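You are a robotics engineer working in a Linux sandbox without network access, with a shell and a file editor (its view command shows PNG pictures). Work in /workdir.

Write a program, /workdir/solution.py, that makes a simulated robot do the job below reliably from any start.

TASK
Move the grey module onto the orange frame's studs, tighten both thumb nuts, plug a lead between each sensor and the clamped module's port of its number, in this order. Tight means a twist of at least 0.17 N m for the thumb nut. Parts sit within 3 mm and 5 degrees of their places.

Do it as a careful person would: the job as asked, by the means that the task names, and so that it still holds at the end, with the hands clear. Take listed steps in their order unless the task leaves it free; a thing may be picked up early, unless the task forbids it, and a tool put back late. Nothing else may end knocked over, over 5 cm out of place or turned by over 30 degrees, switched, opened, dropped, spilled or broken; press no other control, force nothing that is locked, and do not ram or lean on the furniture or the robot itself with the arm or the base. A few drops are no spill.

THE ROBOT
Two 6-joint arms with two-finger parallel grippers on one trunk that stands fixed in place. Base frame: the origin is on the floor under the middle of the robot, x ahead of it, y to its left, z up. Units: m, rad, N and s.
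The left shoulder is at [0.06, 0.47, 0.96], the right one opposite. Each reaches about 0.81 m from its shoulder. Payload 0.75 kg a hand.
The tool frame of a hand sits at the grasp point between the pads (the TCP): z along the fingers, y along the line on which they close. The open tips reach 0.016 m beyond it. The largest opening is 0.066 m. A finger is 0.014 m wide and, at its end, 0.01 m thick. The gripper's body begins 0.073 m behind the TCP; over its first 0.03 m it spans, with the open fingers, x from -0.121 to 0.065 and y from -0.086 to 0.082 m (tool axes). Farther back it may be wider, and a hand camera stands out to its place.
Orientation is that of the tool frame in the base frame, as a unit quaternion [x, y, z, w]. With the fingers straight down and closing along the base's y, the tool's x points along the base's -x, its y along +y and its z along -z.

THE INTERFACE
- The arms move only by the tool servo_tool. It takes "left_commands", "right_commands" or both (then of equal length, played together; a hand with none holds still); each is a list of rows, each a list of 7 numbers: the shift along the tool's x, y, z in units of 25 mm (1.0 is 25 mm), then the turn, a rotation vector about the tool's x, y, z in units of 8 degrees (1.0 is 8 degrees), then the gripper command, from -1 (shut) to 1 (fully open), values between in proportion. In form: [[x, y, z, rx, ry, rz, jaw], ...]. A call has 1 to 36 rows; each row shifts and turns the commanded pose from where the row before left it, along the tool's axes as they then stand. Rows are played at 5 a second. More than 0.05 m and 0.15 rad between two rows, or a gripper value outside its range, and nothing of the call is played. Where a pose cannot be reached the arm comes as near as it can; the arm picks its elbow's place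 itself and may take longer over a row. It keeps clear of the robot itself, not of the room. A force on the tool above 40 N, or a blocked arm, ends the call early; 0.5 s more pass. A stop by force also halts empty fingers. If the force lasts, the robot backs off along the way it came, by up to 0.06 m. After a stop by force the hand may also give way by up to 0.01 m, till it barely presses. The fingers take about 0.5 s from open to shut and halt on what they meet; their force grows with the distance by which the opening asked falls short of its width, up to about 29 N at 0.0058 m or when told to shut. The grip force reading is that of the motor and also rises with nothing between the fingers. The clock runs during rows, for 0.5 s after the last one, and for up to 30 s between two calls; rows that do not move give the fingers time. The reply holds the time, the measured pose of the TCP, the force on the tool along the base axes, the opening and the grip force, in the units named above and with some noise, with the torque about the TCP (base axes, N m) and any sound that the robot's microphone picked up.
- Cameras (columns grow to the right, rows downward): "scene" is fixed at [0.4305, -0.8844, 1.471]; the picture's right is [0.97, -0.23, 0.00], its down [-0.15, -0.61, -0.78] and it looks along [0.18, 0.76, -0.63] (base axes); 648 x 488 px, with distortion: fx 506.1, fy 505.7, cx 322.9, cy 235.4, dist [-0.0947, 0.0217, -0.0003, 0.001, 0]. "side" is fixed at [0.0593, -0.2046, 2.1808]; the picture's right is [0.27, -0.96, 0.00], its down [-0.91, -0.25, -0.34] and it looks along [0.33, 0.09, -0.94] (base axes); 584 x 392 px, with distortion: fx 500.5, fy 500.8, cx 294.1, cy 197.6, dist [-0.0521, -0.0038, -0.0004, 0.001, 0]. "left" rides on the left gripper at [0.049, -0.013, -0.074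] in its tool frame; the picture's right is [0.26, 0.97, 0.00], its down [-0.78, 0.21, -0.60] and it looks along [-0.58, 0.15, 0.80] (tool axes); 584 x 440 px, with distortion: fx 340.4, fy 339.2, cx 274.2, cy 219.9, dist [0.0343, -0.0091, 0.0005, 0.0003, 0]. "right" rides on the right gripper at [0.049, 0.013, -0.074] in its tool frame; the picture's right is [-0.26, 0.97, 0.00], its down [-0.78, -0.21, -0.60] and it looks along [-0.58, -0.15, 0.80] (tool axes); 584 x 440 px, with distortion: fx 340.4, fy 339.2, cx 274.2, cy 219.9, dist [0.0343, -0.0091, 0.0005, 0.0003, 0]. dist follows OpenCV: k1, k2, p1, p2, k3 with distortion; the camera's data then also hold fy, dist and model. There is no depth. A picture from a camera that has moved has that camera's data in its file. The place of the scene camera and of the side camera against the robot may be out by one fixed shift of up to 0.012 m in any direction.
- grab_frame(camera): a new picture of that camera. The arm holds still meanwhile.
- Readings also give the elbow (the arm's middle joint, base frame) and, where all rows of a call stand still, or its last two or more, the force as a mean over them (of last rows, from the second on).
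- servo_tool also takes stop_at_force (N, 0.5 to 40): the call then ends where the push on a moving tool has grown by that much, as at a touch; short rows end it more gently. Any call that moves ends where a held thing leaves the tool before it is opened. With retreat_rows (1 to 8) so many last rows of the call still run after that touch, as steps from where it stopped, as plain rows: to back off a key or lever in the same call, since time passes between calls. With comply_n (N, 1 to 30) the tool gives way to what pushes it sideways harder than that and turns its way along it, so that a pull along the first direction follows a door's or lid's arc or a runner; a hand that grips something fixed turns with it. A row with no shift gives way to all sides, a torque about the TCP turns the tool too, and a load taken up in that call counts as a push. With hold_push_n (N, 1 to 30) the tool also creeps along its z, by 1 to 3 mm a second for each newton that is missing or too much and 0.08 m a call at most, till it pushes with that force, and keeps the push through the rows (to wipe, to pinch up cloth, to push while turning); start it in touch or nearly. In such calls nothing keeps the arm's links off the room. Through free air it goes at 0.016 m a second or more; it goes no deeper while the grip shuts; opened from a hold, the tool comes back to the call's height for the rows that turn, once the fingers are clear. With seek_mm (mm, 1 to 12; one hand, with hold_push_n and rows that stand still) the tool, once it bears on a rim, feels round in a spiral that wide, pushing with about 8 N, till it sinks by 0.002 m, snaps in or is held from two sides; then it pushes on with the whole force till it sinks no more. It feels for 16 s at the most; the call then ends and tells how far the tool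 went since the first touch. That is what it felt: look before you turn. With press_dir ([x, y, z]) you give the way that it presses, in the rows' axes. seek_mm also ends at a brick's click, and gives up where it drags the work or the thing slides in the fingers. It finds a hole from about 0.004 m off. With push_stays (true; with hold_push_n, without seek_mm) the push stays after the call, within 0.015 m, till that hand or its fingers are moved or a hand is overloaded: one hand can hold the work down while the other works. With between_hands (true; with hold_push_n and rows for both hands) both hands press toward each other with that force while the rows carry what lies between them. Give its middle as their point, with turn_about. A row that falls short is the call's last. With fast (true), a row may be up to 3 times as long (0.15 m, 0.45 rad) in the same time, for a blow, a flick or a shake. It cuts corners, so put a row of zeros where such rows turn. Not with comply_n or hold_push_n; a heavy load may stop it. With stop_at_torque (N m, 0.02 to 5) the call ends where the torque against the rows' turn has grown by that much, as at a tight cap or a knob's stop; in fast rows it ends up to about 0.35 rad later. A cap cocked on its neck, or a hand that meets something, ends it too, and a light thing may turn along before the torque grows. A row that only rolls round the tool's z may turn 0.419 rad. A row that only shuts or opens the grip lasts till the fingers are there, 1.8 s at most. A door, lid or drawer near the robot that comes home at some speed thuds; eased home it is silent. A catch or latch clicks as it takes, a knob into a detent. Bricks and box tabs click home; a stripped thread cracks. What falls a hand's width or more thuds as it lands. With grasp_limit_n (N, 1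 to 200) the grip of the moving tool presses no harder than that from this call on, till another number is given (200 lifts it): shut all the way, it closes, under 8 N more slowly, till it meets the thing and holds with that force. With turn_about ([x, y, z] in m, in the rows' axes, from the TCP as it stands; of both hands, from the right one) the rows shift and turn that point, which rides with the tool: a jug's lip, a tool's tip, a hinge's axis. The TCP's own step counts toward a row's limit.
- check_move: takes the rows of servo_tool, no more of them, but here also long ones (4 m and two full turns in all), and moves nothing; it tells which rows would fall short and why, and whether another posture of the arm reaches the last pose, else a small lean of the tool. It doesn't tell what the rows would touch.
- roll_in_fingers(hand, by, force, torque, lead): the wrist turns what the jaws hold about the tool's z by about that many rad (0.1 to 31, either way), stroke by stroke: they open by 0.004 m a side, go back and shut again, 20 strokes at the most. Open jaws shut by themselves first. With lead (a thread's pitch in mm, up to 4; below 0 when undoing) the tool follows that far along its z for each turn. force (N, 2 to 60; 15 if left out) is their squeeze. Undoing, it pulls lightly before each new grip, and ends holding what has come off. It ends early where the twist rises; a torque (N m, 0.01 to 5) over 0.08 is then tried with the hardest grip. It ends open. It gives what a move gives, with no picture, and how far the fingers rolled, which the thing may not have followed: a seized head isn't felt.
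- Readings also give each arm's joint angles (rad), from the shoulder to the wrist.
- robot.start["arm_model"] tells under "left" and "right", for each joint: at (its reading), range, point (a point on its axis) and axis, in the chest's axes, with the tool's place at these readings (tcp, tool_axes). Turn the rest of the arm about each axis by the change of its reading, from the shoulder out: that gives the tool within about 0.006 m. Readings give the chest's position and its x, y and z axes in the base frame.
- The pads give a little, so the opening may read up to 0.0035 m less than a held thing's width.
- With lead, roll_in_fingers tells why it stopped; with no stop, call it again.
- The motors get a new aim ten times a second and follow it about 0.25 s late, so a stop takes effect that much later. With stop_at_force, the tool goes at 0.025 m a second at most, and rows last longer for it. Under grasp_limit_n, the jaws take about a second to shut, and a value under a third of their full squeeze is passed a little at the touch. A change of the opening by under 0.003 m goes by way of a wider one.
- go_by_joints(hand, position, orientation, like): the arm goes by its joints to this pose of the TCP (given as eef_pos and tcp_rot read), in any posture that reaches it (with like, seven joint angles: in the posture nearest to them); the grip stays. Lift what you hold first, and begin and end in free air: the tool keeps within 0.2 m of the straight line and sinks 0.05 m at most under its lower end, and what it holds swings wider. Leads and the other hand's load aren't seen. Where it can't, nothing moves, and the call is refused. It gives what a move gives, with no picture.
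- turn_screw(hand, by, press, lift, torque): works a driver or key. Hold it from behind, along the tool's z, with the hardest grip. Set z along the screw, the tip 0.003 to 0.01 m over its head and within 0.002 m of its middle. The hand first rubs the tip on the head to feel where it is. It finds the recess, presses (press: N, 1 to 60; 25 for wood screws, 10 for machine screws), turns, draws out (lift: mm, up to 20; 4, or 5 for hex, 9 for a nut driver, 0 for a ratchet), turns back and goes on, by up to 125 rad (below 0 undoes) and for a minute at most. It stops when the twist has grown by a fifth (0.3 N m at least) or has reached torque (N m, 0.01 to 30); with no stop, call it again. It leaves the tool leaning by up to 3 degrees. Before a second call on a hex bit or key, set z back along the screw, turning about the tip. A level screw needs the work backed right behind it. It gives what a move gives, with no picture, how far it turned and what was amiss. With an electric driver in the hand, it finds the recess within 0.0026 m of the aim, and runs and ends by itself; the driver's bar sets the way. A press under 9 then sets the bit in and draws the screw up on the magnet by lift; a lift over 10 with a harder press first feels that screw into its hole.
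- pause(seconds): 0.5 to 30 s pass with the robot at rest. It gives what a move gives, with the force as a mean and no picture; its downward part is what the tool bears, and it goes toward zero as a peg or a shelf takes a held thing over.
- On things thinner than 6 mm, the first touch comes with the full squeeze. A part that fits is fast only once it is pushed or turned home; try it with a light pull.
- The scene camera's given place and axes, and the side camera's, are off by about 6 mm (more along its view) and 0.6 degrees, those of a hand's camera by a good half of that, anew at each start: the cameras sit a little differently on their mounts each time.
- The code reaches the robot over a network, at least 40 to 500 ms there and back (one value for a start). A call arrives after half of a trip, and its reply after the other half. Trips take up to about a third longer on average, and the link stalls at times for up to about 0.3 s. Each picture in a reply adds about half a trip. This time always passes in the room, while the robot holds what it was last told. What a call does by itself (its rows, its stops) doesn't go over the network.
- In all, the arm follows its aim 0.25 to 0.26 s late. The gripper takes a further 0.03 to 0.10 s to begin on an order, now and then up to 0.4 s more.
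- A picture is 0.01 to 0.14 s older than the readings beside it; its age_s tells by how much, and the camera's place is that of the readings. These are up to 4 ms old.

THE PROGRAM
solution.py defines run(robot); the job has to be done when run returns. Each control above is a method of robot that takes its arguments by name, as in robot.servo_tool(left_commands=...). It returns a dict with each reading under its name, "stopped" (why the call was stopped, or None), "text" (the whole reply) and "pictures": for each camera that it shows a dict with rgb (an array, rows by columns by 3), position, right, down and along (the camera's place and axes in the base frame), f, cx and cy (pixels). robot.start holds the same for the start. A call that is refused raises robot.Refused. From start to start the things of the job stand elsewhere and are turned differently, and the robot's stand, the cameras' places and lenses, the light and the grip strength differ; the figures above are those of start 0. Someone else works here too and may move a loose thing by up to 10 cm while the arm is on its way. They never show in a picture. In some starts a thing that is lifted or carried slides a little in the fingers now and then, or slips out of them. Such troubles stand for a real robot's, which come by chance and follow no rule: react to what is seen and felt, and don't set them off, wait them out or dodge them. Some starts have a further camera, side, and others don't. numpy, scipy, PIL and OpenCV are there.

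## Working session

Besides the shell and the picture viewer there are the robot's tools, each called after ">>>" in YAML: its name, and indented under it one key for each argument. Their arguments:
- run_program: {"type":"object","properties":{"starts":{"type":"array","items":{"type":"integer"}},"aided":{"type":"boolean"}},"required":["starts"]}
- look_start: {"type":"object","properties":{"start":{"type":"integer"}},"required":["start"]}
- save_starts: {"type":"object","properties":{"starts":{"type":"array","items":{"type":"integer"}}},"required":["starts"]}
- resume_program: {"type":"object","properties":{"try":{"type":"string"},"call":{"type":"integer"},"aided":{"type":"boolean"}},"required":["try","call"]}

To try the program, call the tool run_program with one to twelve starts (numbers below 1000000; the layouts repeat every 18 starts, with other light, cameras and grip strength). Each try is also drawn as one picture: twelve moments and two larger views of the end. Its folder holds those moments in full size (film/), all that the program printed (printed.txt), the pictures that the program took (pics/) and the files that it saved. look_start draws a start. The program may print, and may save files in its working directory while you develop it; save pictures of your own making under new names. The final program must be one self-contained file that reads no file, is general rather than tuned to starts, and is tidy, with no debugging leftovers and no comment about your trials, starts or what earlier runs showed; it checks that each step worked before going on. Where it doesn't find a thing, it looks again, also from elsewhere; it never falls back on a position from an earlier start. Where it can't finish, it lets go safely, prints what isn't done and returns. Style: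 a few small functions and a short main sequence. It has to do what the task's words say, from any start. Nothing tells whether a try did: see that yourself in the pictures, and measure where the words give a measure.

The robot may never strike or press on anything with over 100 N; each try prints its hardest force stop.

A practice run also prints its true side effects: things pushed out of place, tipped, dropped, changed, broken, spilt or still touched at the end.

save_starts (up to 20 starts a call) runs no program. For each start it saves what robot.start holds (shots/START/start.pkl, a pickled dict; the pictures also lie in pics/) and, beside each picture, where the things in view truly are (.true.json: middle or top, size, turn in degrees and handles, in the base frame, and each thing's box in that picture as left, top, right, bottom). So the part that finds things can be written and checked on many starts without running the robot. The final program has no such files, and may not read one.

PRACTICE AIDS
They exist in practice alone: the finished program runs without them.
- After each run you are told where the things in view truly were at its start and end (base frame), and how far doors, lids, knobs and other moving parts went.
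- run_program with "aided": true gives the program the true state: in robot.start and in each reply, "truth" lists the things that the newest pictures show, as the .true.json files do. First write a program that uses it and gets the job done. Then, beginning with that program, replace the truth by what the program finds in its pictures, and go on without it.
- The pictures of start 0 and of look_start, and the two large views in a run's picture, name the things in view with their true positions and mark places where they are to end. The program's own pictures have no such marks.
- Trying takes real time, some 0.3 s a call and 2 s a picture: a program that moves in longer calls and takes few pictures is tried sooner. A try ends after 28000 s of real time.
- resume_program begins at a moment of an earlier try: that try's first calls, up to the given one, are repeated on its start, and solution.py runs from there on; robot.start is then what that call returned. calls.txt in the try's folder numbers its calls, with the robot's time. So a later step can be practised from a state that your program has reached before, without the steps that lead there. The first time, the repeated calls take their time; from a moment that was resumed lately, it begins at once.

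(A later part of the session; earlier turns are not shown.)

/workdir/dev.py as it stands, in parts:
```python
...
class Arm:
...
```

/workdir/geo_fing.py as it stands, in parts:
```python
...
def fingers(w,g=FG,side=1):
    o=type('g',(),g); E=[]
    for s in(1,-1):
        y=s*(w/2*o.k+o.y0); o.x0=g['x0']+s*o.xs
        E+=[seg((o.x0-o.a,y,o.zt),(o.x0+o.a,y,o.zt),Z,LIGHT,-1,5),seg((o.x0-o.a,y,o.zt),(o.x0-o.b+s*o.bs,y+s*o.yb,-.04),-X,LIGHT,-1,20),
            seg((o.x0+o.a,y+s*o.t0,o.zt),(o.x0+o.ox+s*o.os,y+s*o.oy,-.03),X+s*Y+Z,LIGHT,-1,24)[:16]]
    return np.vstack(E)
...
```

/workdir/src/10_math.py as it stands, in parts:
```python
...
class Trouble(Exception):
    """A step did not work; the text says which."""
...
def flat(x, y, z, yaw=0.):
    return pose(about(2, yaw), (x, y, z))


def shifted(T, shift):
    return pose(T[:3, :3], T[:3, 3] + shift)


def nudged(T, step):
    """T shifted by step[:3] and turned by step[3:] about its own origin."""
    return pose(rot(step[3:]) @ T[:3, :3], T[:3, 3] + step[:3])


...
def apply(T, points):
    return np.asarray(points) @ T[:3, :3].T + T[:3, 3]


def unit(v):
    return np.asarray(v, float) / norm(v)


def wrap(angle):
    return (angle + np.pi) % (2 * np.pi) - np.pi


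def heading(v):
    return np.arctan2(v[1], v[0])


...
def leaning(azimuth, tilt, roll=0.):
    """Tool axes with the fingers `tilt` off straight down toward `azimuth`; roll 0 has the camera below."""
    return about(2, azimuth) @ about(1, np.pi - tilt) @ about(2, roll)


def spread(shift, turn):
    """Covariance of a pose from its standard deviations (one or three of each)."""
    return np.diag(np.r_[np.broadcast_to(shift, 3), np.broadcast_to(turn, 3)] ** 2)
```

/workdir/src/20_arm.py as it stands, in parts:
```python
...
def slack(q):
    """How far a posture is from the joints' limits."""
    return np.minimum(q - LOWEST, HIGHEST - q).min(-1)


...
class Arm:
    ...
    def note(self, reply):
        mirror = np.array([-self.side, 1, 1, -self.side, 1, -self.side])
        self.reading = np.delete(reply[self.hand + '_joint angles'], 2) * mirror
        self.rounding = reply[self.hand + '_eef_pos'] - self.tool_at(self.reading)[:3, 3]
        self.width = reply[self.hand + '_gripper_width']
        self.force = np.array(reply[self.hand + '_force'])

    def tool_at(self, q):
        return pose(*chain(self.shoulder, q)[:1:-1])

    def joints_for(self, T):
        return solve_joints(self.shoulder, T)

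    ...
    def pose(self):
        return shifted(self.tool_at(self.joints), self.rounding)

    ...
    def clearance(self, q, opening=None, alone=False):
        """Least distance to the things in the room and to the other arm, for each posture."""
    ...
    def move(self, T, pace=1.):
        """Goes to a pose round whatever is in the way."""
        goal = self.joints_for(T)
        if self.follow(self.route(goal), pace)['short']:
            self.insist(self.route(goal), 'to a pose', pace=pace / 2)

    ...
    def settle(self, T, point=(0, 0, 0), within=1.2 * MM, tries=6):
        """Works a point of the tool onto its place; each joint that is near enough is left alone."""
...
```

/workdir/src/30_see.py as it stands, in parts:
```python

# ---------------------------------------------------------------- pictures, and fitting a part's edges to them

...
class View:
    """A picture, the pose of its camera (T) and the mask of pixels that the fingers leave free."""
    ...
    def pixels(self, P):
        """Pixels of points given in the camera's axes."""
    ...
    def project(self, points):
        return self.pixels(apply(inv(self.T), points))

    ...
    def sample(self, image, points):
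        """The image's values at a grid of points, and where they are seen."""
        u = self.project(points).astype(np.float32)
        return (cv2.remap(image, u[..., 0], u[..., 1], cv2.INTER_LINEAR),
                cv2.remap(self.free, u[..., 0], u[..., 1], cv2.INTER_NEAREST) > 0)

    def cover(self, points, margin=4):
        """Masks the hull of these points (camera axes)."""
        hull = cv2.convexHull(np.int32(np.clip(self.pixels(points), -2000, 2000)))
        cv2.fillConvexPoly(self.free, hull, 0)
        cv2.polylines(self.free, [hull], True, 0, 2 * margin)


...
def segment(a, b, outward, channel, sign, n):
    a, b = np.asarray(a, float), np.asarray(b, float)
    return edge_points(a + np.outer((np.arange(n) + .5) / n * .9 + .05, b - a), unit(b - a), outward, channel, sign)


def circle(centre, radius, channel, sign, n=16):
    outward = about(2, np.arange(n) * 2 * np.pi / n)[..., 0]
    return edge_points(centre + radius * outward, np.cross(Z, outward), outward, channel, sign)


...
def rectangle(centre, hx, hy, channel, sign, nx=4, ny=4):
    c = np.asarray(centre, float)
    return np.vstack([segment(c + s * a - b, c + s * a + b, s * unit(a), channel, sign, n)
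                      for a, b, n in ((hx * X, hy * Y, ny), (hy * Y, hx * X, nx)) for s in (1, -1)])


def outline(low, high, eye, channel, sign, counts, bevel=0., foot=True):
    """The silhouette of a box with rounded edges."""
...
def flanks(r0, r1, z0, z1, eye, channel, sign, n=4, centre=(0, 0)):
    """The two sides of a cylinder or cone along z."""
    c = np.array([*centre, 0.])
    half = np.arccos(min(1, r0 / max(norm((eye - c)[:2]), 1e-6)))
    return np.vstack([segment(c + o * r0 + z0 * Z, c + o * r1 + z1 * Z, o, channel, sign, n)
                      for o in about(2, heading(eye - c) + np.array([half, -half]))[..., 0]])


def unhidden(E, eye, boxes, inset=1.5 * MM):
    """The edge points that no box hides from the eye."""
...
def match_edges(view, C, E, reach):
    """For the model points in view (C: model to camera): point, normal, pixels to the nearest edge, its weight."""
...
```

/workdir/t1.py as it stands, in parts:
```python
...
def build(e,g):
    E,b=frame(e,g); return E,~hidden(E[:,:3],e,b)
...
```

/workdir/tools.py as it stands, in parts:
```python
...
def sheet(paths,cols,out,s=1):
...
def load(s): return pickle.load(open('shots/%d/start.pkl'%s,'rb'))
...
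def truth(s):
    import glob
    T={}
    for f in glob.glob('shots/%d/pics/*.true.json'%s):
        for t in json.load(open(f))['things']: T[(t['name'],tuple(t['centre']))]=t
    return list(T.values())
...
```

View /workdir/v/a.png

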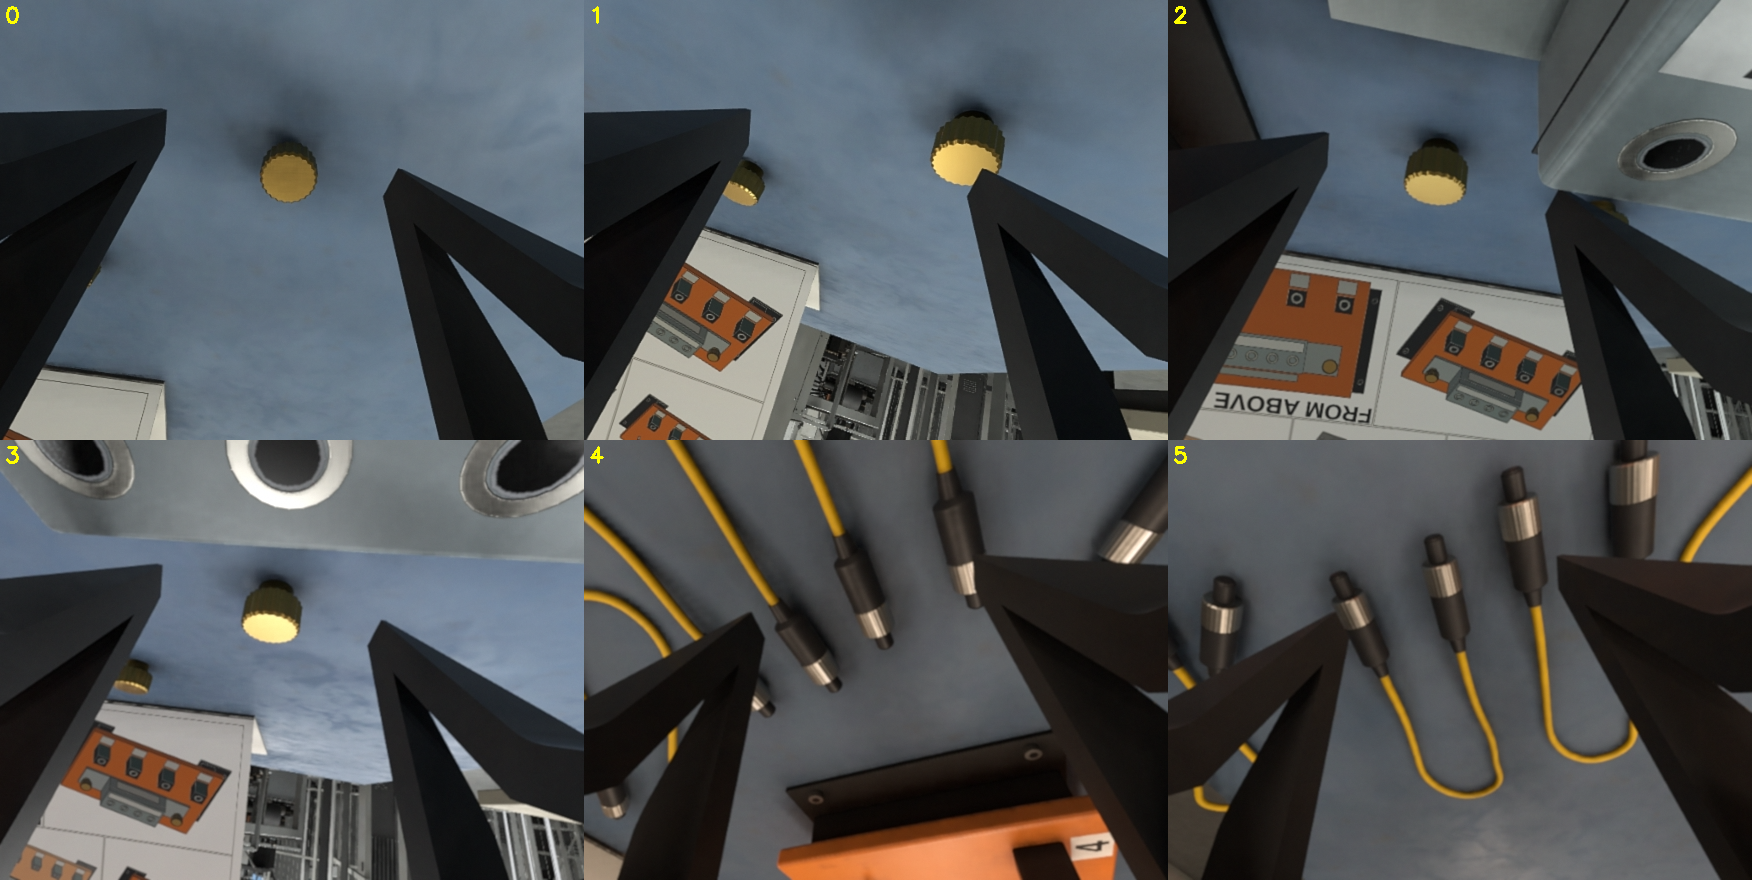

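```bash
cd /workdir/src && cat > 40_parts.py <<'E'


# ---------------------------------------------------------------- the parts' shapes

# Frame: origin on the middle of its plate, x from the sensors toward the studs.
PLATE, PLATE_HEIGHT = np.array([.1, .15]), .04
SENSORS = np.array([[-.0562, y, .036] for y in (.114, .038, -.038, -.114)])
SENSOR_LABELS = SENSORS * [0, 1, 0] + [-.0853, 0, 0]
STUDS = np.array([[.051, .108, .012], [.051, -.108, .012]])
FRAME_BLOCKS = [((x - .0137, y - .0137, 0), (x + .0137, y + .0137, z)) for x, y, z in SENSORS]
FRAME_BLOCKS += [((.0717, -.0597, 0), (.0827, .0597, .0117))]
# Module: origin under the middle of its flange; the ports in the order of their numbers.
FLANGE, BODY = np.array([.0258, .122, .003]), ((-.0274, -.0657, .003), (.0274, .0657, .045))
PORTS = np.array([[.0077, y, .046] for y in (.048, .016, -.016, -.048)])
HOLES = np.array([[.0109, .108, .003], [.0109, -.108, .003]])
SEAT = flat(STUDS[0, 0] - HOLES[0, 0], 0, 0)
# Nut: origin under its neck. Plug: origin on its tip, z toward the lead.
NUT_RADIUS, NUT_NECK, NUT_HEIGHT = .012, .008, .02
PLUG = dict(tip=.0045, tip_end=.009, ring=.0075, ring_end=.021, body=.007, body_end=.044, boot=.0035, boot_end=.054)


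def frame_edges(eye, fine=True):
    E = [outline((*-PLATE, -.0117), (*PLATE, 0), eye, WARM, 1, (25, 36, 2), .0015),
         outline(*FRAME_BLOCKS[-1], eye, WARM, -1, (2, 14, 2))]
    for block, socket, label in zip(FRAME_BLOCKS, SENSORS, SENSOR_LABELS):
        E += [outline(*block, eye, LIGHT, -1, (4, 4, 4), .001), rectangle(label, .0111, .0152, WARM, -1)]
        E += [circle(socket, .0088, LIGHT, 1)] * fine
    return unhidden(np.vstack(E), eye, FRAME_BLOCKS)


def module_edges(eye):
    rim = rectangle((0, 0, FLANGE[2]), *FLANGE[:2], ANY, 0, 8, 40)
    E = [outline(*BODY, eye, ANY, 0, (5, 16, 5), .003, foot=False), rim[np.abs(rim[:, 1]) > .075],
         rectangle((-.01535, 0, BODY[1][2]), .00815, .0622, LIGHT, 1, 3, 16)]
    E += [circle(port, .0085, ANY, 0) for port in PORTS] + [circle(port, .0043, LIGHT, -1, 10) for port in PORTS]
    E += [circle(hole, .00335, LIGHT, -1, 10) for hole in HOLES]
    return unhidden(np.vstack(E), eye, [BODY])


def nut_edges(eye):
    top = [circle(NUT_HEIGHT * Z, NUT_RADIUS - .4 * MM, WARM, 1, 28)] * int(eye[2] > NUT_HEIGHT)
    return np.vstack(top + [flanks(NUT_RADIUS, NUT_RADIUS, NUT_NECK, NUT_HEIGHT, eye, ANY, 0, 5),
                            arc(NUT_NECK, NUT_RADIUS, eye, True, ANY, 0, 20)])


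def plug_edges(eye, p=PLUG):
    from_tip = eye[2] < p['tip_end']
    return np.vstack([flanks(p['tip'], p['tip'], .001, p['tip_end'] - .002, eye, ANY, 0, 3),
                      arc(.0003, p['tip'] - .0004, eye, not from_tip, ANY, 0, 12),
                      flanks(p['ring'], p['ring'], p['tip_end'], p['ring_end'], eye, ANY, 0, 6),
                      arc(p['tip_end'], p['ring'], eye, True, ANY, 0), arc(p['ring_end'], p['ring'], eye, True, LIGHT, 0),
                      flanks(p['body'], p['body'], p['ring_end'] + .002, p['body_end'] - .001, eye, LIGHT, -1, 9),
                      flanks(p['boot'], p['boot'] * .8, p['body_end'] + .003, p['boot_end'], eye, LIGHT, -1, 3)])


def finger_edges(width):
    x, z, E = .0027, .0163, []
    for s in (1, -1):
        y = s * width / 2
        E += [segment((x - .0049, y, z), (x + .0049, y, z), Z, LIGHT, -1, 5),
              segment((x - .0049, y, z), (x - .0255, y + s * .0057, -.041), -X, LIGHT, -1, 20),
              segment((x + .0049, y + s * .0025, z), (x + .0145, y + s * .0224, -.031), X + s * Y + Z, LIGHT, -1, 24)[:16]]
    return np.vstack(E)


def finger_hulls(width):
    """Corner points (tool axes) of solids that hide as much of a hand's picture as the fingers do."""
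    wedge = np.array([[-2.2, 0, 16.3], [7.6, 0, 16.3], [7.6, 2.5, 16.3], [-23, 5, -41], [19, 5, -41], [19, 27, -41],
                      [-23, 27, -41], [-40, 8, -70], [-40, 45, -70]])
    root = np.array([[x, y, z] for x in (-24, 21) for y in (8, 50) for z in (-30, -62)])
    return [(hull * MM + [0, width / 2, 0]) * [1, s, 1] for hull in (wedge, root) for s in (1, -1)]


# ---------------------------------------------------------------- the room


class Room:
    """What is known of the things on the table, as boxes to keep clear of."""

    def __init__(self):
        self.frame, self.boxes, self.depth = None, {}, .62

    @property
    def table(self):
        return .88 if self.frame is None else self.frame[2, 3] - PLATE_HEIGHT

    def put(self, name, T, low, high):
        self.boxes[name] = (inv(T), np.add(high, low) / 2, np.subtract(high, low) / 2)

    def set_frame(self, T):
        self.frame = T
        self.put('plate', T, (*-PLATE, -PLATE_HEIGHT), (*PLATE, 0))
        for k, block in enumerate(FRAME_BLOCKS):
            self.put(('block', k), T, *block)

    def distance(self, points):
        """Beyond `depth` stand things that lean back from the work; they count as a sloping wall."""
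        height = points[..., 2] - self.table
        least = np.minimum(height, self.depth + .45 * height - points[..., 0])
        for T, centre, half in self.boxes.values():
            out = np.abs(apply(T, points) - centre) - half
            least = np.minimum(least, norm(np.maximum(out, 0), axis=-1) + np.minimum(out.max(-1), 0))
        return least
E
cat > 50_sight.py <<'E'


# ---------------------------------------------------------------- looking, and measuring the arms against the frame


def mounting(side):
    """Pose of a hand's camera in its tool, as built."""
    R = np.array([[.2555 * side, .9668, 0], [-.776, .205 * side, -.5965], [-.5767, .1524 * side, .8026]]).T
    return pose(Rotation.from_matrix(R).as_matrix(), (.0485, -.013 * side, -.074))


def look(arm):
    """A new picture from an arm's camera, placed by the true pose of the hand."""
    view = View(arm.robot.grab_frame(camera=arm.hand)['pictures'][arm.hand])
    view.arm, view.reading, view.rounding, view.gape = arm, arm.reading, arm.rounding, arm.width
    view.T = arm.pose @ arm.lens
    for hull in finger_hulls(arm.width):
        view.cover(apply(inv(arm.lens), hull))
    return view


def measure_lens(arm, views):
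    """Finds how the camera sits on the hand from where it sees the fingers."""
    steps, built = [], mounting(arm.side)
    for view in views:
        bare = View.__new__(View)
        bare.__dict__.update(view.__dict__, T=np.eye(4), free=np.ones_like(view.free))
        fit = Fit([bare], lambda eye: finger_edges(view.gape), inv(built), spread(.004, .005), (25, 16, 10, 6, 4, 3, 2, 2))
        steps.append((fit.support, gap(inv(fit.T), built)))
    best = max(support for support, _ in steps)
    return nudged(built, np.median([step for support, step in steps if support > .9 * best], 0))


def best_pose(arm, poses, costs=0., margin=.015, opening=None, alone=False):
    """Index of the pose that is reached best, or None; clear of things, joints off their limits, little travel."""
    qs = np.array([arm.joints_for(T) for T in poses]).reshape(-1, 6)
    cost = costs + 4 * np.maximum(.3 - slack(qs), 0) + .05 * np.abs(qs - arm.joints).sum(1)
    for k in np.argsort(cost):
        if slack(qs[k]) > 0 and arm.clearance(qs[k], opening, alone)[0] > margin:
            return k
    return None


def face(arm, target, distance, turn=0., tilt=25 * DEG, roll=0.):
    """Points a hand's camera at a target, as near to the given way (turn: off the line from the shoulder) as it can."""
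    aim = mounting(arm.side)[:3, 3], unit([-.36, .1 * arm.side, .93])
    changes = np.array(list(itertools.product((0, -20, 20, -40, 40), (0, 12, -12, 25, 40), (0, -40, 40, 90, -90), (0, 20, 40))))
    poses = []
    for more_turn, more_tilt, more_roll, farther in changes:
        R = leaning(heading(target - arm.shoulder) + turn + more_turn * DEG, tilt + more_tilt * DEG, roll + more_roll * DEG)
        poses.append(pose(R, target - R @ (aim[0] + aim[1] * distance * (1 + farther / 100))))
    k = best_pose(arm, poses, np.abs(changes) @ [.01, .015, .005, .02], margin=.035)
    if k is None:
        raise Trouble('the %s camera cannot be brought to bear' % arm.hand)
    arm.move(poses[k])
    return look(arm)


def overhead(view, z, centre, half, step):
    """Grid of points on a level plane; rows run along x, columns along y."""
    xs, ys = (np.arange(c - h, c + h, step) for c, h in zip(centre, np.broadcast_to(half, 2)))
    return np.stack(np.broadcast_arrays(xs[:, None], ys, z), -1)


def matches(features, seen, grid, pattern, radius, yaws, count):
    """Best (score, pose) of a pattern, a function of a part's own x and y, on a map of features."""
    step = grid[1, 0, 0] - grid[0, 0, 0]
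    x, y = np.mgrid[-int(radius / step):int(radius / step) + 1, -int(radius / step):int(radius / step) + 1] * step
    maps = np.atleast_3d(features * (seen if features.ndim == 2 else seen[..., None])).astype(np.float32)
    scores = []
    for yaw in yaws:
        kernel = np.atleast_3d(pattern(x * np.cos(yaw) + y * np.sin(yaw), y * np.cos(yaw) - x * np.sin(yaw)))
        kernel = kernel.astype(np.float32) / np.abs(kernel).sum(dtype=np.float32)
        scores.append(sum(cv2.filter2D(maps[..., k], -1, kernel[..., k], borderType=cv2.BORDER_CONSTANT)
                          for k in range(maps.shape[2])))
    scores, found, near = np.array(scores), [], max(2, int(radius / step / 3))
    for _ in range(count):
        a, i, j = np.unravel_index(scores.argmax(), scores.shape)
        found.append((scores[a, i, j], flat(*grid[i, j], yaws[a])))
        scores[np.abs(wrap(yaws - yaws[a])) < 1, max(i - near, 0):i + near + 1, max(j - near, 0):j + near + 1] = -9
    return found


def inside(x, y, hx, hy):
    return (np.abs(x) < hx) & (np.abs(y) < hy)


def orange(view):
    r, g, b = np.moveaxis(view.rgb.astype(np.float32), 2, 0)
    return ((r > 1.45 * b + 12) & (r > 1.15 * g) & (r > .4 * view.white)).astype(np.float32)


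def frame_pattern(x, y):
    plate = 2. * inside(x, y, *PLATE) - inside(x, y, *(PLATE + .04))
    return plate - 3. * sum(inside(x + .066, y - sensor[1], .03, .016) for sensor in SENSORS)


def fit_frame(view, guess, covariance, rough=(18, 12, 8, 5)):
    start = Fit([view], lambda eye: frame_edges(eye, False), guess, covariance, rough).T if rough else None
    return Fit([view], frame_edges, guess, covariance, (4, 3, 2, 2), start)


def find_frame(view, centre=(.5, 0, .78), half=.4):
    """The frame's fit in a view whose camera may be some degrees out."""
    grid = overhead(view, centre[2], centre[:2], half, .005)
    colour, seen = view.sample(2 * orange(view) - 1, grid)
    found = matches(colour, seen, grid, frame_pattern, .24, np.arange(0, 360, 6) * DEG, 4)
    fit = max((fit_frame(view, T, spread(.03, .07)) for _, T in found), key=lambda f: f.support)
    return fit if fit.support > 110 and fit.share > .6 else None


class Calibration:
    """Joint offsets and camera mounts of both arms, and the frame's pose, from all sightings of the frame."""

    PRIOR = np.r_[np.tile(np.r_[[1.2 * DEG] * 3, [2.5 * DEG] * 3, [.6 * MM] * 3, [.15 * DEG] * 3], 2), 1, 1, 1, 1]

    def __init__(self, arms, room):
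        self.arms, self.room, self.sightings, self.state = arms, room, [], np.zeros(28)
        self.lenses = [arm.lens for arm in arms]

    def predict(self, state, k, reading, rounding):
        own = state[12 * k:12 * k + 12]
        hand = shifted(self.arms[k].tool_at(reading + own[:6]), rounding)
        return hand @ nudged(self.lenses[k], own[6:]), flat(*state[24:])

    def add(self, view, fit):
        if not self.sightings:
            self.state[24:] = *fit.T[:3, 3], heading(fit.T[:3, 0])
        lever = np.eye(6)
        lever[:3, 3:] = np.cross(fit.T[:3, 3] - view.T[:3, 3], np.eye(3)).T * -1
        noise = inv(fit.information + 1e3 * np.eye(6)) + lever @ spread(.35 * MM, .07 * DEG) @ lever.T
        self.sightings = self.sightings[-39:] + [(self.arms.index(view.arm), view.reading, view.rounding,
                                                  inv(view.T) @ fit.T, np.linalg.cholesky(inv(noise)).T)]

    def solve(self):
        for _ in range(3):
            H, b = np.diag(self.PRIOR ** -2.), -np.r_[self.state[:24], np.zeros(4)] / self.PRIOR ** 2
            for k, reading, rounding, C, weight in self.sightings:
                def miss(state):
                    camera, frame = self.predict(state, k, reading, rounding)
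                    return weight @ gap(camera @ C, frame)
                r, J = miss(self.state), np.zeros((6, 28))
                for i in [*range(12 * k, 12 * k + 12), *range(24, 28)]:
                    J[:, i] = (miss(self.state + 1e-5 * np.eye(28)[i]) - r) / 1e-5
                trust = 1 / (1 + r @ r / 20) if len(self.sightings) > 6 else 1
                H, b = H + trust * J.T @ J, b - trust * J.T @ r
            self.state += np.linalg.solve(H, b)
        for k, arm in enumerate(self.arms):
            arm.offsets = self.state[12 * k:12 * k + 6].copy()
            arm.lens = nudged(self.lenses[k], self.state[12 * k + 6:12 * k + 12])
        self.room.set_frame(flat(*self.state[24:]))
E
cat > 60_job.py <<'E'


# ---------------------------------------------------------------- the job


class Job:
    """The two arms and all that they have learnt."""

    def __init__(self, robot):
        self.robot, self.room = robot, Room()
        self.left, self.right = self.arms = [Arm(robot, hand, self.room) for hand in SIDE]
        self.left.other, self.right.other = self.right, self.left
        for arm in self.arms:
            arm.lens = mounting(arm.side)
        self.calibration = None


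def park(arm):
    arm.move(pose(leaning(0, 0), arm.shoulder + [.24, -.06 * arm.side, .08]))


def first_sight(job):
    """Finds the frame from high up and measures the cameras' mounts on the way."""
    for arm in job.arms:
        park(arm)
    for target, roll in itertools.product(((.48, 0, .78), (.45, .15, .78), (.45, -.15, .78)), (0, 2.4)):
        views = []
        for arm in job.arms:
            views.append([look(arm), face(arm, np.array(target), .4, roll=roll)])
            park(arm)
            arm.lens = measure_lens(arm, views[-1])
        for arm, (_, view) in zip(job.arms, views):
            view.T = shifted(arm.tool_at(view.reading), view.rounding) @ arm.lens
        found = [(view, fit) for _, view in views if (fit := find_frame(view))]
        if found:
            return found
    raise Trouble('the orange frame is nowhere to be seen')


def survey(job):
    """Learns where the frame is, and how far each joint's reading is off, by looking at it from many sides."""
    found = first_sight(job)
    job.calibration = calibration = Calibration(job.arms, job.room)
    for view, fit in found:
        calibration.add(view, fit)
    calibration.solve()
    job.room.depth = job.room.frame[0, 3] + PLATE[0] + .02
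    for arm in job.arms:
        good = 0
        for turn, tilt, roll, distance in ((0, 20, 0, .26), (30, 15, 80, .24), (-30, 55, 140, .24), (35, 60, -140, .22),
                                           (0, 30, -70, .2), (-25, 45, 0, .2), (20, 35, 40, .3), (-20, 25, -30, .3)):
            view = face(arm, job.room.frame[:3, 3], distance, turn * DEG, tilt * DEG, roll * DEG)
            fit = find_frame(view, job.room.frame[:3, 3], .3)
            if fit:
                calibration.add(view, fit)
                calibration.solve()
                good += 1
            if good == 6:
                break
        if good < 4:
            raise Trouble('the %s camera does not make out the frame' % arm.hand)
        park(arm)
E
cd /workdir && cat > build.py <<'E'
"""build.py [dev_file]: joins src/*.py into solution.py (dev: plus harness and experiment)"""
import glob,sys
s=''.join(open(f).read() for f in sorted(glob.glob('/workdir/src/*.py')))
open('/workdir/lib.py','w').write(s)
if len(sys.argv)>1: s+='\n\n'+open('/workdir/harness.py').read()+'\n\n'+open(sys.argv[1]).read()
open('/workdir/solution.py','w').write(s)
E
cat > harness.py <<'E'
import pickle, time, traceback, sys, os
np.set_printoptions(precision=2, suppress=True, linewidth=170)
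LOG, TAG, JOB, NCALL = [], [''], [None], [0]
def tag(t): TAG[0] = t
def say(*a): print('[%d %.0fs]' % (NCALL[0], JOB[0].t if JOB[0] and hasattr(JOB[0], 't') else 0), *a, flush=True)
def mmdeg(g): return np.round(g * np.r_[[1000] * 3, [57.3] * 3], 1)
_look = look
def look(arm):
    v = _look(arm)
    LOG.append(dict(tag=TAG[0], hand=arm.hand, n=NCALL[0], jpg=cv2.imencode('.png', v.rgb)[1], focal=v.focal, centre=v.centre, dist=v.dist, T=v.T, reading=v.reading,
                    rounding=v.rounding, gape=v.gape, lens=arm.lens, offsets=arm.offsets, pose=arm.pose, frame=arm.room.frame, truth=JOB[0].truth if JOB[0] else None))
    return v
class Spy:
    def __init__(s, robot): s.robot, s.start, s.Refused = robot, robot.start, robot.Refused
    def __getattr__(s, name):
        def call(**k):
            r = getattr(s.robot, name)(**k); NCALL[0] += 1
            if JOB[0]:
                JOB[0].t = r.get('time', getattr(JOB[0], 't', 0))
                if 'truth' in r: JOB[0].truth = r['truth']
            if name != 'grab_frame':
                x = extra(r)
                if x: say(name, {a: b for a, b in k.items() if 'commands' not in a}, '|', x)
            return r
        return call
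def extra(r): return ' / '.join(l for l in r['text'].split('\n') if not l.startswith(('time', 'left_', 'right_', 'chest', 'left joints', 'right joints', 'stops so far')))
def checkpoint(job, name):
    rb = job.robot; job.robot = None
    for a in job.arms: a.robot = None
    pickle.dump((job, NCALL[0]), open('ck_%s.pkl' % name, 'wb')) if False else pickle.dump((flatten(job), NCALL[0]), open('ck_%s.pkl' % name, 'wb'))
    job.robot = rb
    for a in job.arms: a.robot = rb
    say('CHECKPOINT', name, 'call', NCALL[0])
def flatten(job):
    c = job.calibration
    return dict(job={k: v for k, v in job.__dict__.items() if k not in ('robot', 'room', 'left', 'right', 'arms', 'calibration')}, room=job.room.__dict__,
                arms=[{k: v for k, v in a.__dict__.items() if k not in ('robot', 'room', 'other')} for a in job.arms],
                cal={k: v for k, v in c.__dict__.items() if k not in ('arms', 'room')})
def restore(job, path):
    d, NCALL[0] = pickle.load(open(path, 'rb'))
    job.__dict__.update(d['job']); job.room.__dict__.update(d['room'])
    for a, x in zip(job.arms, d['arms']): a.__dict__.update(x); a.note(job.robot.start)
    job.calibration = Calibration(job.arms, job.room); job.calibration.__dict__.update(d['cal'])
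def run(robot):
    job = JOB[0] = Job(Spy(robot)); job.truth = job.truth0 = robot.start.get('truth'); t0 = time.process_time()
    try: experiment(job)
    except Exception: print(traceback.format_exc()[-1500:])
    finally:
        pickle.dump(LOG, open('log.pkl', 'wb')); say('cpu', round(time.process_time() - t0))
E
cat > e1.py <<'E'
def experiment(job):
    tag('survey'); survey(job); c = job.calibration
    say('off', np.degrees(c.state[:6]), np.degrees(c.state[12:18]), 'frame', c.state[24:] * 1000, len(c.sightings))
    say('lens', mmdeg(c.state[6:12]), mmdeg(c.state[18:24]))
    checkpoint(job, 'survey')
    for arm in job.arms:
        tag('table')
        for p in ((.38, .3), (.58, .38), (.6, .2)):
            face(arm, np.array([p[0], p[1] * arm.side, job.room.table]), .33)
        rng = np.random.default_rng(0); res = []
        for k in range(4):
            T = pose(leaning(-arm.side * .8, 50 * DEG), apply(job.room.frame, [0, .08 * arm.side, .16] + rng.uniform(-.02, .02, 3)))
            arm.move(T); a = norm(gap(arm.pose, T)[:3]); n = NCALL[0]; b = arm.settle(T); res.append((round(a * 1000, 1), round(float(b) * 1000, 1), NCALL[0] - n))
            tag('check'); v = look(arm); f = fit_frame(v, job.room.frame, spread(.004, .02), (6,))
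            say('   check', mmdeg(gap(f.T, job.room.frame)), int(f.support))
        say(arm.hand, 'settle', [tuple(float(x) for x in r) for r in res])
        park(arm)
E
python3 build.py e1.py && python3 -c "
import lib"
```

```text
(no output)
```

>>> run_program:
  starts: [1,4]
  aided: true

```text
start 1: the program ran to its end; ended at 265 s after 98 calls; force stops 0; side effects: none; picture: runs/009_start1/film.png
truly, at the start (base frame, m): small electronic module middle [0.503, 0.264, 0.763], turned -92.0 degrees; thumb nut middle [0.692, 0.204, 0.75], turned -56.0 degrees; thumb nut middle [0.65, 0.25, 0.75], turned 91.0 degrees; sensor lead middle [0.451, -0.339, 0.743]; lead plug middle [0.403, -0.257, 0.747], turned 19.0 degrees; lead plug middle [0.441, -0.244, 0.747], turned 20.0 degrees; sensor lead middle [0.512, -0.384, 0.743]; lead plug middle [0.485, -0.293, 0.747], turned 6.0 degrees; lead plug middle [0.525, -0.29, 0.747], turned -177.0 degrees; sensor lead middle [0.676, -0.261, 0.743]; lead plug middle [0.669, -0.177, 0.747], turned -171.0 degrees; lead plug middle [0.709, -0.17, 0.747], turned 10.0 degrees; sensor lead middle [0.677, -0.425, 0.743]; lead plug middle [0.676, -0.331, 0.747], turned 168.0 degrees; lead plug middle [0.715, -0.338, 0.747], turned 167.0 degrees
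truly, at the end (base frame, m): small electronic module middle [0.503, 0.264, 0.763], turned -92.0 degrees; thumb nut middle [0.692, 0.204, 0.75], turned -56.0 degrees; thumb nut middle [0.65, 0.25, 0.75], turned 91.0 degrees; sensor lead middle [0.451, -0.339, 0.743]; lead plug middle [0.403, -0.257, 0.747], turned 19.0 degrees; lead plug middle [0.441, -0.244, 0.747], turned 20.0 degrees; sensor lead middle [0.512, -0.384, 0.743]; lead plug middle [0.485, -0.293, 0.747], turned 6.0 degrees; lead plug middle [0.525, -0.29, 0.747], turned -177.0 degrees; sensor lead middle [0.676, -0.261, 0.743]; lead plug middle [0.669, -0.177, 0.747], turned -171.0 degrees; lead plug middle [0.709, -0.17, 0.747], turned 10.0 degrees; sensor lead middle [0.677, -0.425, 0.743]; lead plug middle [0.676, -0.331, 0.747], turned 168.0 degrees; lead plug middle [0.715, -0.338, 0.747], turned 167.0 degrees
[44 177s] off [-1.08  0.25 -0.21  3.95 -0.12 -1.68] [-0.57  0.01 -0.17  2.04 -0.41  2.77] frame [551.98 -46.7  781.69   0.1 ] 14
[44 177s] lens [ 0.6 -0.   0.3  0.  -0.1 -0. ] [ 0.8  0.4  0.8  0.1 -0.2 -0. ]
[44 177s] CHECKPOINT survey call 44
[57 199s]    check [ 0.8 -0.   0.   0.1  0.3  0. ] 37
[64 207s]    check [ 0.1 -0.3  0.2  0.   0.1 -0. ] 23
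[70 214s]    check [ 0.  -0.  -0.3  0.1  0.2 -0.1] 24
[72 216s]    check [ 0.  -0.5 -0.3  0.1  0.5  0. ] 39
[72 216s] left settle [(3.7, 0.6, 5.0), (1.6, 0.6, 5.0), (3.3, 1.1, 4.0), (0.8, 0.8, 0.0)]
[84 243s]    check [ 0.3 -0.2 -1.2 -0.2  0.5  0.1] 47
[88 248s]    check [ 0.4 -0.6 -0.5 -0.2  0.  -0. ] 14
[91 251s]    check [ 0.3 -0.2 -0.1 -0.1  0.  -0. ] 13
[97 258s]    check [-0.7  0.1 -1.  -0.2  0.5  0.2] 26
[97 258s] right settle [(1.5, 0.2, 3.0), (3.3, 1.0, 2.0), (2.1, 1.0, 1.0), (2.4, 1.2, 4.0)]
[98 264s] cpu 20

start 4: the program ran to its end; ended at 240 s after 97 calls; force stops 0; side effects: none; picture: runs/009_start4/film.png
truly, at the start (base frame, m): small electronic module middle [0.314, 0.247, 0.763], turned -90.0 degrees; thumb nut middle [0.444, 0.385, 0.75], turned -88.0 degrees; thumb nut middle [0.54, 0.29, 0.75], turned -38.0 degrees; sensor lead middle [0.287, -0.363, 0.748]; lead plug middle [0.303, -0.273, 0.749], turned -22.0 degrees; lead plug middle [0.333, -0.285, 0.747], turned -37.0 degrees; sensor lead middle [0.42, -0.387, 0.743]; lead plug middle [0.396, -0.298, 0.747], turned 3.0 degrees; lead plug middle [0.437, -0.292, 0.747], turned 3.0 degrees; sensor lead middle [0.5, -0.366, 0.743]; lead plug middle [0.471, -0.275, 0.747], turned -178.0 degrees; lead plug middle [0.51, -0.271, 0.747], turned -175.0 degrees; sensor lead middle [0.574, -0.28, 0.743]; lead plug middle [0.61, -0.192, 0.747], turned 142.0 degrees; lead plug middle [0.643, -0.214, 0.747], turned 145.0 degrees
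truly, at the end (base frame, m): small electronic module middle [0.314, 0.247, 0.763], turned -90.0 degrees; thumb nut middle [0.444, 0.385, 0.75], turned -88.0 degrees; thumb nut middle [0.54, 0.29, 0.75], turned -38.0 degrees; sensor lead middle [0.287, -0.363, 0.748]; lead plug middle [0.303, -0.273, 0.749], turned -22.0 degrees; lead plug middle [0.333, -0.285, 0.747], turned -37.0 degrees; sensor lead middle [0.42, -0.387, 0.743]; lead plug middle [0.396, -0.298, 0.747], turned 3.0 degrees; lead plug middle [0.437, -0.292, 0.747], turned 3.0 degrees; sensor lead middle [0.5, -0.366, 0.743]; lead plug middle [0.471, -0.275, 0.747], turned -178.0 degrees; lead plug middle [0.51, -0.271, 0.747], turned -175.0 degrees; sensor lead middle [0.574, -0.28, 0.743]; lead plug middle [0.61, -0.192, 0.747], turned 142.0 degrees; lead plug middle [0.643, -0.214, 0.747], turned 145.0 degrees
[45 167s] off [ 1.28 -0.28  0.05 -3.64 -0.68  1.04] [-0.28 -0.42  0.6   0.09 -1.24  0.95] frame [453.82  -2.23 781.77  -0.43] 14
[45 167s] lens [ 0.5  0.3 -0.1  0.   0.1 -0. ] [ 0.7  0.2 -0.7  0.  -0.   0. ]
[45 167s] CHECKPOINT survey call 45
[56 183s]    check [ 0.8 -0.7  0.6  0.1  0.2  0.1] 38
[58 185s]    check [ 1.  -0.3  0.9  0.1 -0.   0.1] 22
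[65 192s]    check [ 0.7  0.5 -0.1  0.1 -0.   0.1] 15
[73 200s]    check [ 0.8 -0.4  0.5  0.1  0.2  0. ] 32
[73 200s] left settle [(1.3, 1.1, 3.0), (0.6, 0.6, 0.0), (3.1, 1.2, 5.0), (1.9, 2.7, 6.0)]
[84 222s]    check [ 0.7  0.4 -0.1 -0.2  0.1 -0. ] 47
[87 226s]    check [ 0.4 -0.2  0.1 -0.1 -0.  -0. ] 14
[90 229s]    check [ 0.6 -0.2  0.2 -0.1 -0.  -0. ] 13
[96 235s]    check [ 1.  -0.1 -0.2 -0.3  0.3 -0. ] 30
[96 235s] right settle [(3.5, 0.8, 2.0), (1.6, 1.0, 1.0), (1.4, 0.6, 1.0), (2.0, 0.4, 4.0)]
[97 240s] cpu 21
```

```bash
cd /workdir
sed -i 's/PLATE, PLATE_HEIGHT = np.array(\[.1, .15\]), .04$/PLATE, PLATE_HEIGHT = np.array([.1, .15]), .042/' src/40_parts.py && cat > off.py <<'E'
import pickle, os, glob
os.system('python3 /workdir/build.py --lib') if False else None
exec(''.join(open(f).read() for f in sorted(glob.glob('/workdir/src/*.py'))))
from tools import sheet, lab
np.set_printoptions(precision=2, suppress=True, linewidth=170)
def mmdeg(g): return np.round(g * np.r_[[1000] * 3, [57.3] * 3], 1)
def views(run, tag=None):
    V = []
    for e in pickle.load(open('/workdir/runs/%s/log.pkl' % run, 'rb')):
        if tag and not e['tag'].startswith(tag): continue
        T = e['T']
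        v = View(dict(rgb=cv2.imdecode(e['jpg'], 1), f=e['focal'][0], fy=e['focal'][1], cx=e['centre'][0], cy=e['centre'][1], dist=e['dist'], right=T[:3, 0], down=T[:3, 1], along=T[:3, 2], position=T[:3, 3]))
        v.e = e; v.gape = e['gape']
        for hull in finger_hulls(e['gape']): v.cover(apply(inv(e['lens']), hull))
        V.append(v)
    return V
def draw(v, fits=(), s=1, text='', mask=False, gamma=1):
    im = v.rgb[..., ::-1].copy()
    if gamma != 1: im = (255 * (im / 255.) ** gamma).astype(np.uint8)
    if mask: im[v.free == 0] = im[v.free == 0] // 2 + np.uint8([0, 0, 70])
    im = cv2.resize(im, None, fx=s, fy=s, interpolation=cv2.INTER_CUBIC)
    for model, T in fits:
        C = inv(v.T) @ T; P, n, o, w = match_edges(v, C, model(inv(C)[:3, 3]), 2)
        for p, oo, ww in zip(v.pixels(P), o, w):
            cv2.circle(im, tuple(np.int32(((p + .5) * s - .5) * 8)), 9, (0, 255, 0) if abs(oo) < 1 and ww > .3 else (255, 0, 255), -1, cv2.LINE_AA, 3)
    cv2.putText(im, str(text), (5, 20), 0, .6, (0, 255, 255), 2)
    return im
def crop(v, im, point, half, s=1):
    u = v.project(np.array(point)) * s; return cv2.getRectSubPix(im, (int(2 * half * s),) * 2, (float(u[0]), float(u[1])))
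E
python3 - <<'E'
from off import *
V=views('009_start1','table')+views('009_start4','table')
sheet([draw(v,mask=i%3==0) for i,v in enumerate(V[:9])],3,'v/a.png',.9)
E
```

```text
(no output)
```

View /workdir/v/a.png

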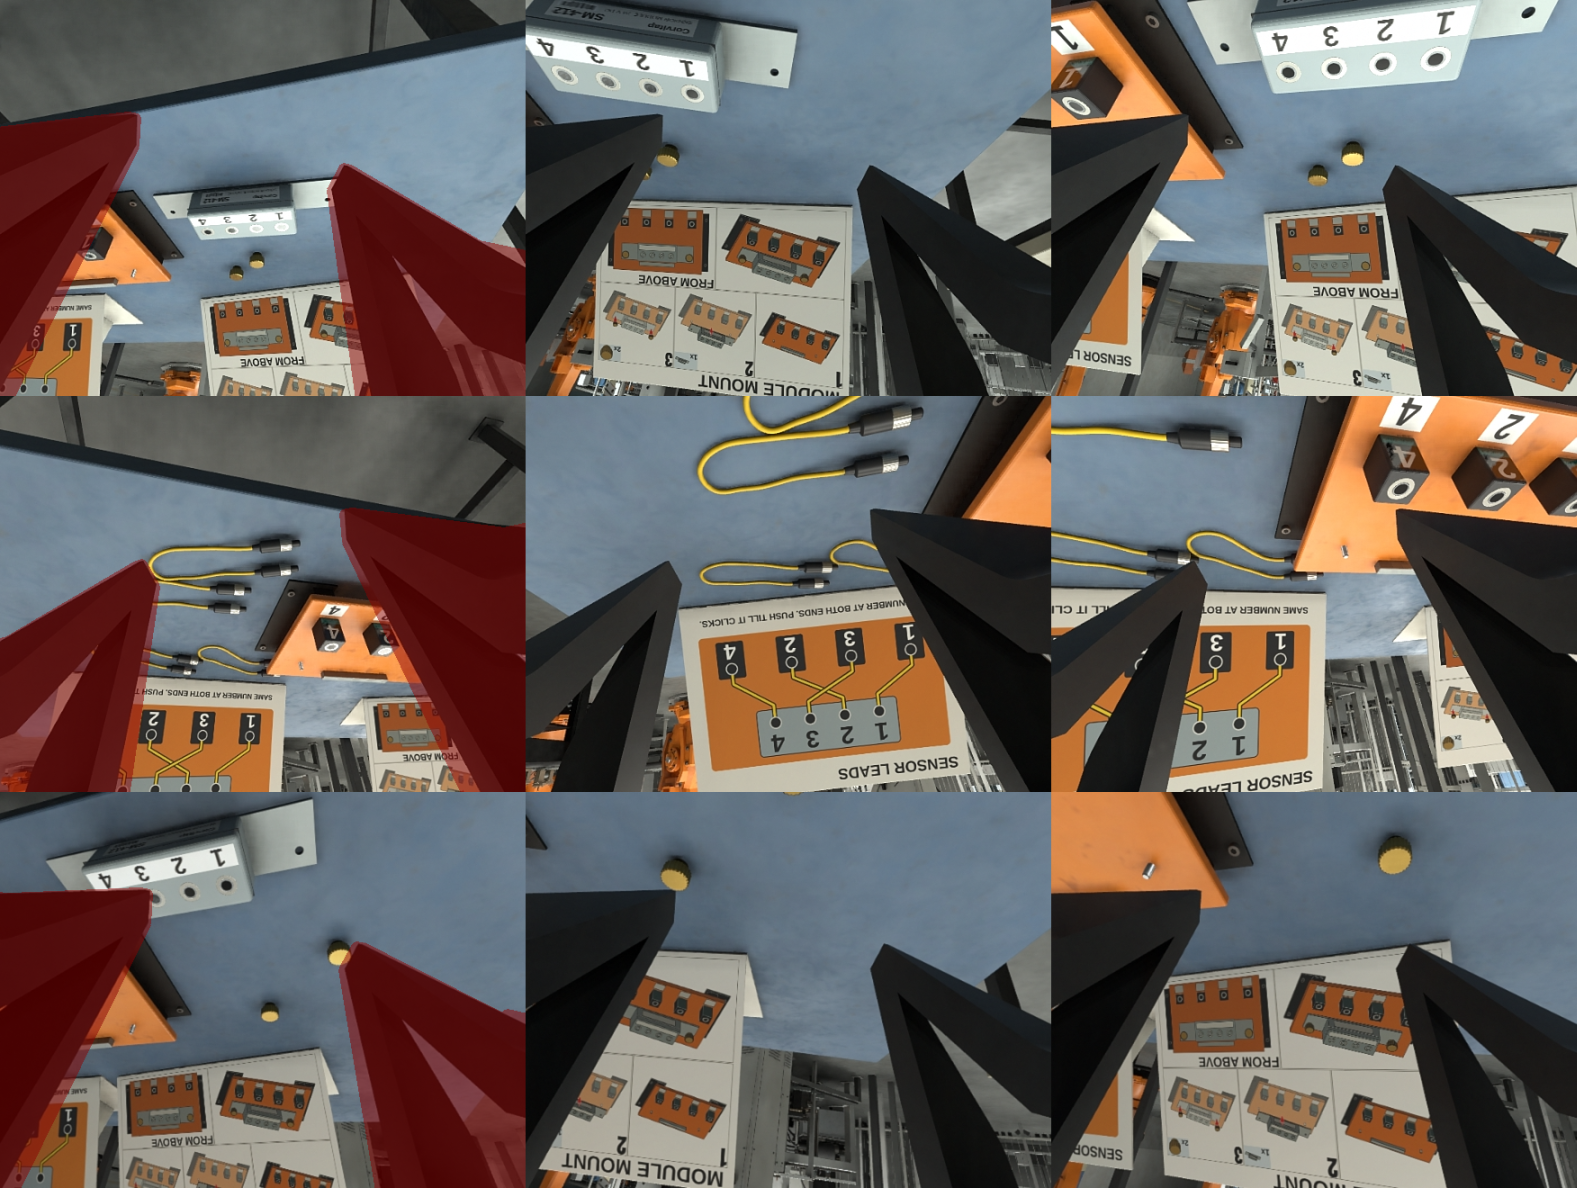

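```bash
cd /workdir
cat > src/55_find.py <<'E'


# ---------------------------------------------------------------- finding the loose things


def contrast(view, grid, size):
    """Brightness on a grid against that of the surroundings, and where it is seen."""
    grey, seen = view.sample(view.channels[..., 0], grid)
    sigma = size / (grid[1, 0, 0] - grid[0, 0, 0])
    weight = seen.astype(np.float32)
    around = cv2.GaussianBlur(grey * weight, (0, 0), sigma) / (cv2.GaussianBlur(weight, (0, 0), sigma) + 1e-4)
    return np.clip((grey - around) / (around + .1), -.6, .6), seen


def module_pattern(x, y):
    ports = [np.hypot(x - px, y - py) for px, py, _ in PORTS]
    label = inside(x + .01535, y, .008, .062) * 1.
    body = inside(x, y, *BODY[1][:2]) * .25 - inside(x, y, *np.add(BODY[1][:2], .012)) * .25
    pattern = label - .45 * inside(x + .01535, y, .018, .07) + body + sum(1. * (r < .008) - 3.5 * (r < .0043) for r in ports)
    return pattern + .3 * inside(x, y, *BODY[1][:2])


def find_module(view, z, centre, half):
    """Fit of the module standing at height z near the centre, or None."""
    grid = overhead(view, z + BODY[1][2], centre[:2], np.add(half, .08), .002)
    found = matches(*contrast(view, grid, .03), grid, module_pattern, .085, np.arange(0, 360, 5) * DEG, 6)
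    fits = [Fit([view], module_edges, shifted(T, -BODY[1][2] * Z), spread([.006, .006, .002], [.01, .01, .06]), (8, 5, 3, 2))
            for _, T in found]
    fit = max(fits, key=lambda f: f.support)
    return fit if fit.support > 90 and fit.share > .55 else None
E
cat > t7.py <<'E'
from off import *; from tools import load, truth
import time
for run in('009_start1','009_start4'):
    for v in views(run,'table')[:3]:
        t=time.time(); f=find_module(v,.74,(.45,.3),.25); print(run,f and (f.T[:3,3]*1000,heading(f.T[:3,0])*57.3,int(f.support),round(f.share,2)),round(time.time()-t,2))
for s in range(18):
    d=load(s); t=[t for t in truth(s) if 'module' in t['name']][0]; out=[]
    for c in('side','scene'):
        if c in d['pictures']:
            v=View(d['pictures'][c]); f=find_module(v,.74,(.45,.3),.25); out.append(f and (np.round((f.T[:2,3]-t['centre'][:2])*1000).tolist(),round(heading(f.T[:3,0])*57.3-90-t['yaw']),int(f.support)))
    print(s,out)
E
python3 t7.py
```

```text
009_start1 (array([505.44, 267.83, 740.2 ]), np.float64(-2.213715737244331), 186, np.float64(0.85)) 1.02
009_start1 (array([504.82, 267.98, 739.45]), np.float64(-2.104977125712952), 185, np.float64(0.95)) 0.94
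009_start1 (array([506.  , 269.72, 740.71]), np.float64(-1.9249470839281642), 184, np.float64(0.87)) 0.87
009_start4 (array([317.35, 244.5 , 740.76]), np.float64(-0.32974214052168493), 147, np.float64(0.87)) 1.06
009_start4 None 0.89
009_start4 None 0.87
0 [([3.0, 16.0], 0, 136), ([2.0, 12.0], 1, 154)]
1 [([10.0, 2.0], 0, 142), ([17.0, -29.0], 0, 153)]
2 [([-6.0, -7.0], 0, 142), ([-6.0, -2.0], 0, 168)]
3 [None, ([13.0, 20.0], -1, 160)]
4 [([-15.0, 8.0], -1, 163), ([-5.0, 42.0], 180, 126)]
5 [([7.0, -3.0], 0, 166), None]
6 [([2.0, 1.0], 0, 159), ([-1.0, -19.0], 1, 173)]
7 [([1.0, -2.0], -1, 137), ([-15.0, -5.0], 0, 207)]
8 [([-5.0, 6.0], 0, 138), None]
9 [([2.0, -5.0], 1, 180), ([-18.0, -4.0], 0, 200)]
10 [([-2.0, 3.0], 0, 169), ([-7.0, -12.0], -1, 130)]
11 [([-1.0, 8.0], 0, 159), ([-1.0, -6.0], 0, 175)]
12 [([2.0, -0.0], 181, 144), None]
13 [([3.0, 3.0], 0, 161), ([7.0, -13.0], 0, 149)]
14 [None, ([7.0, -19.0], 1, 187)]
15 [([13.0, -11.0], -1, 177), None]
16 [([8.0, -18.0], 1, 150), ([7.0, 31.0], 0, 163)]
17 [([-3.0, -5.0], 0, 152), None]
```

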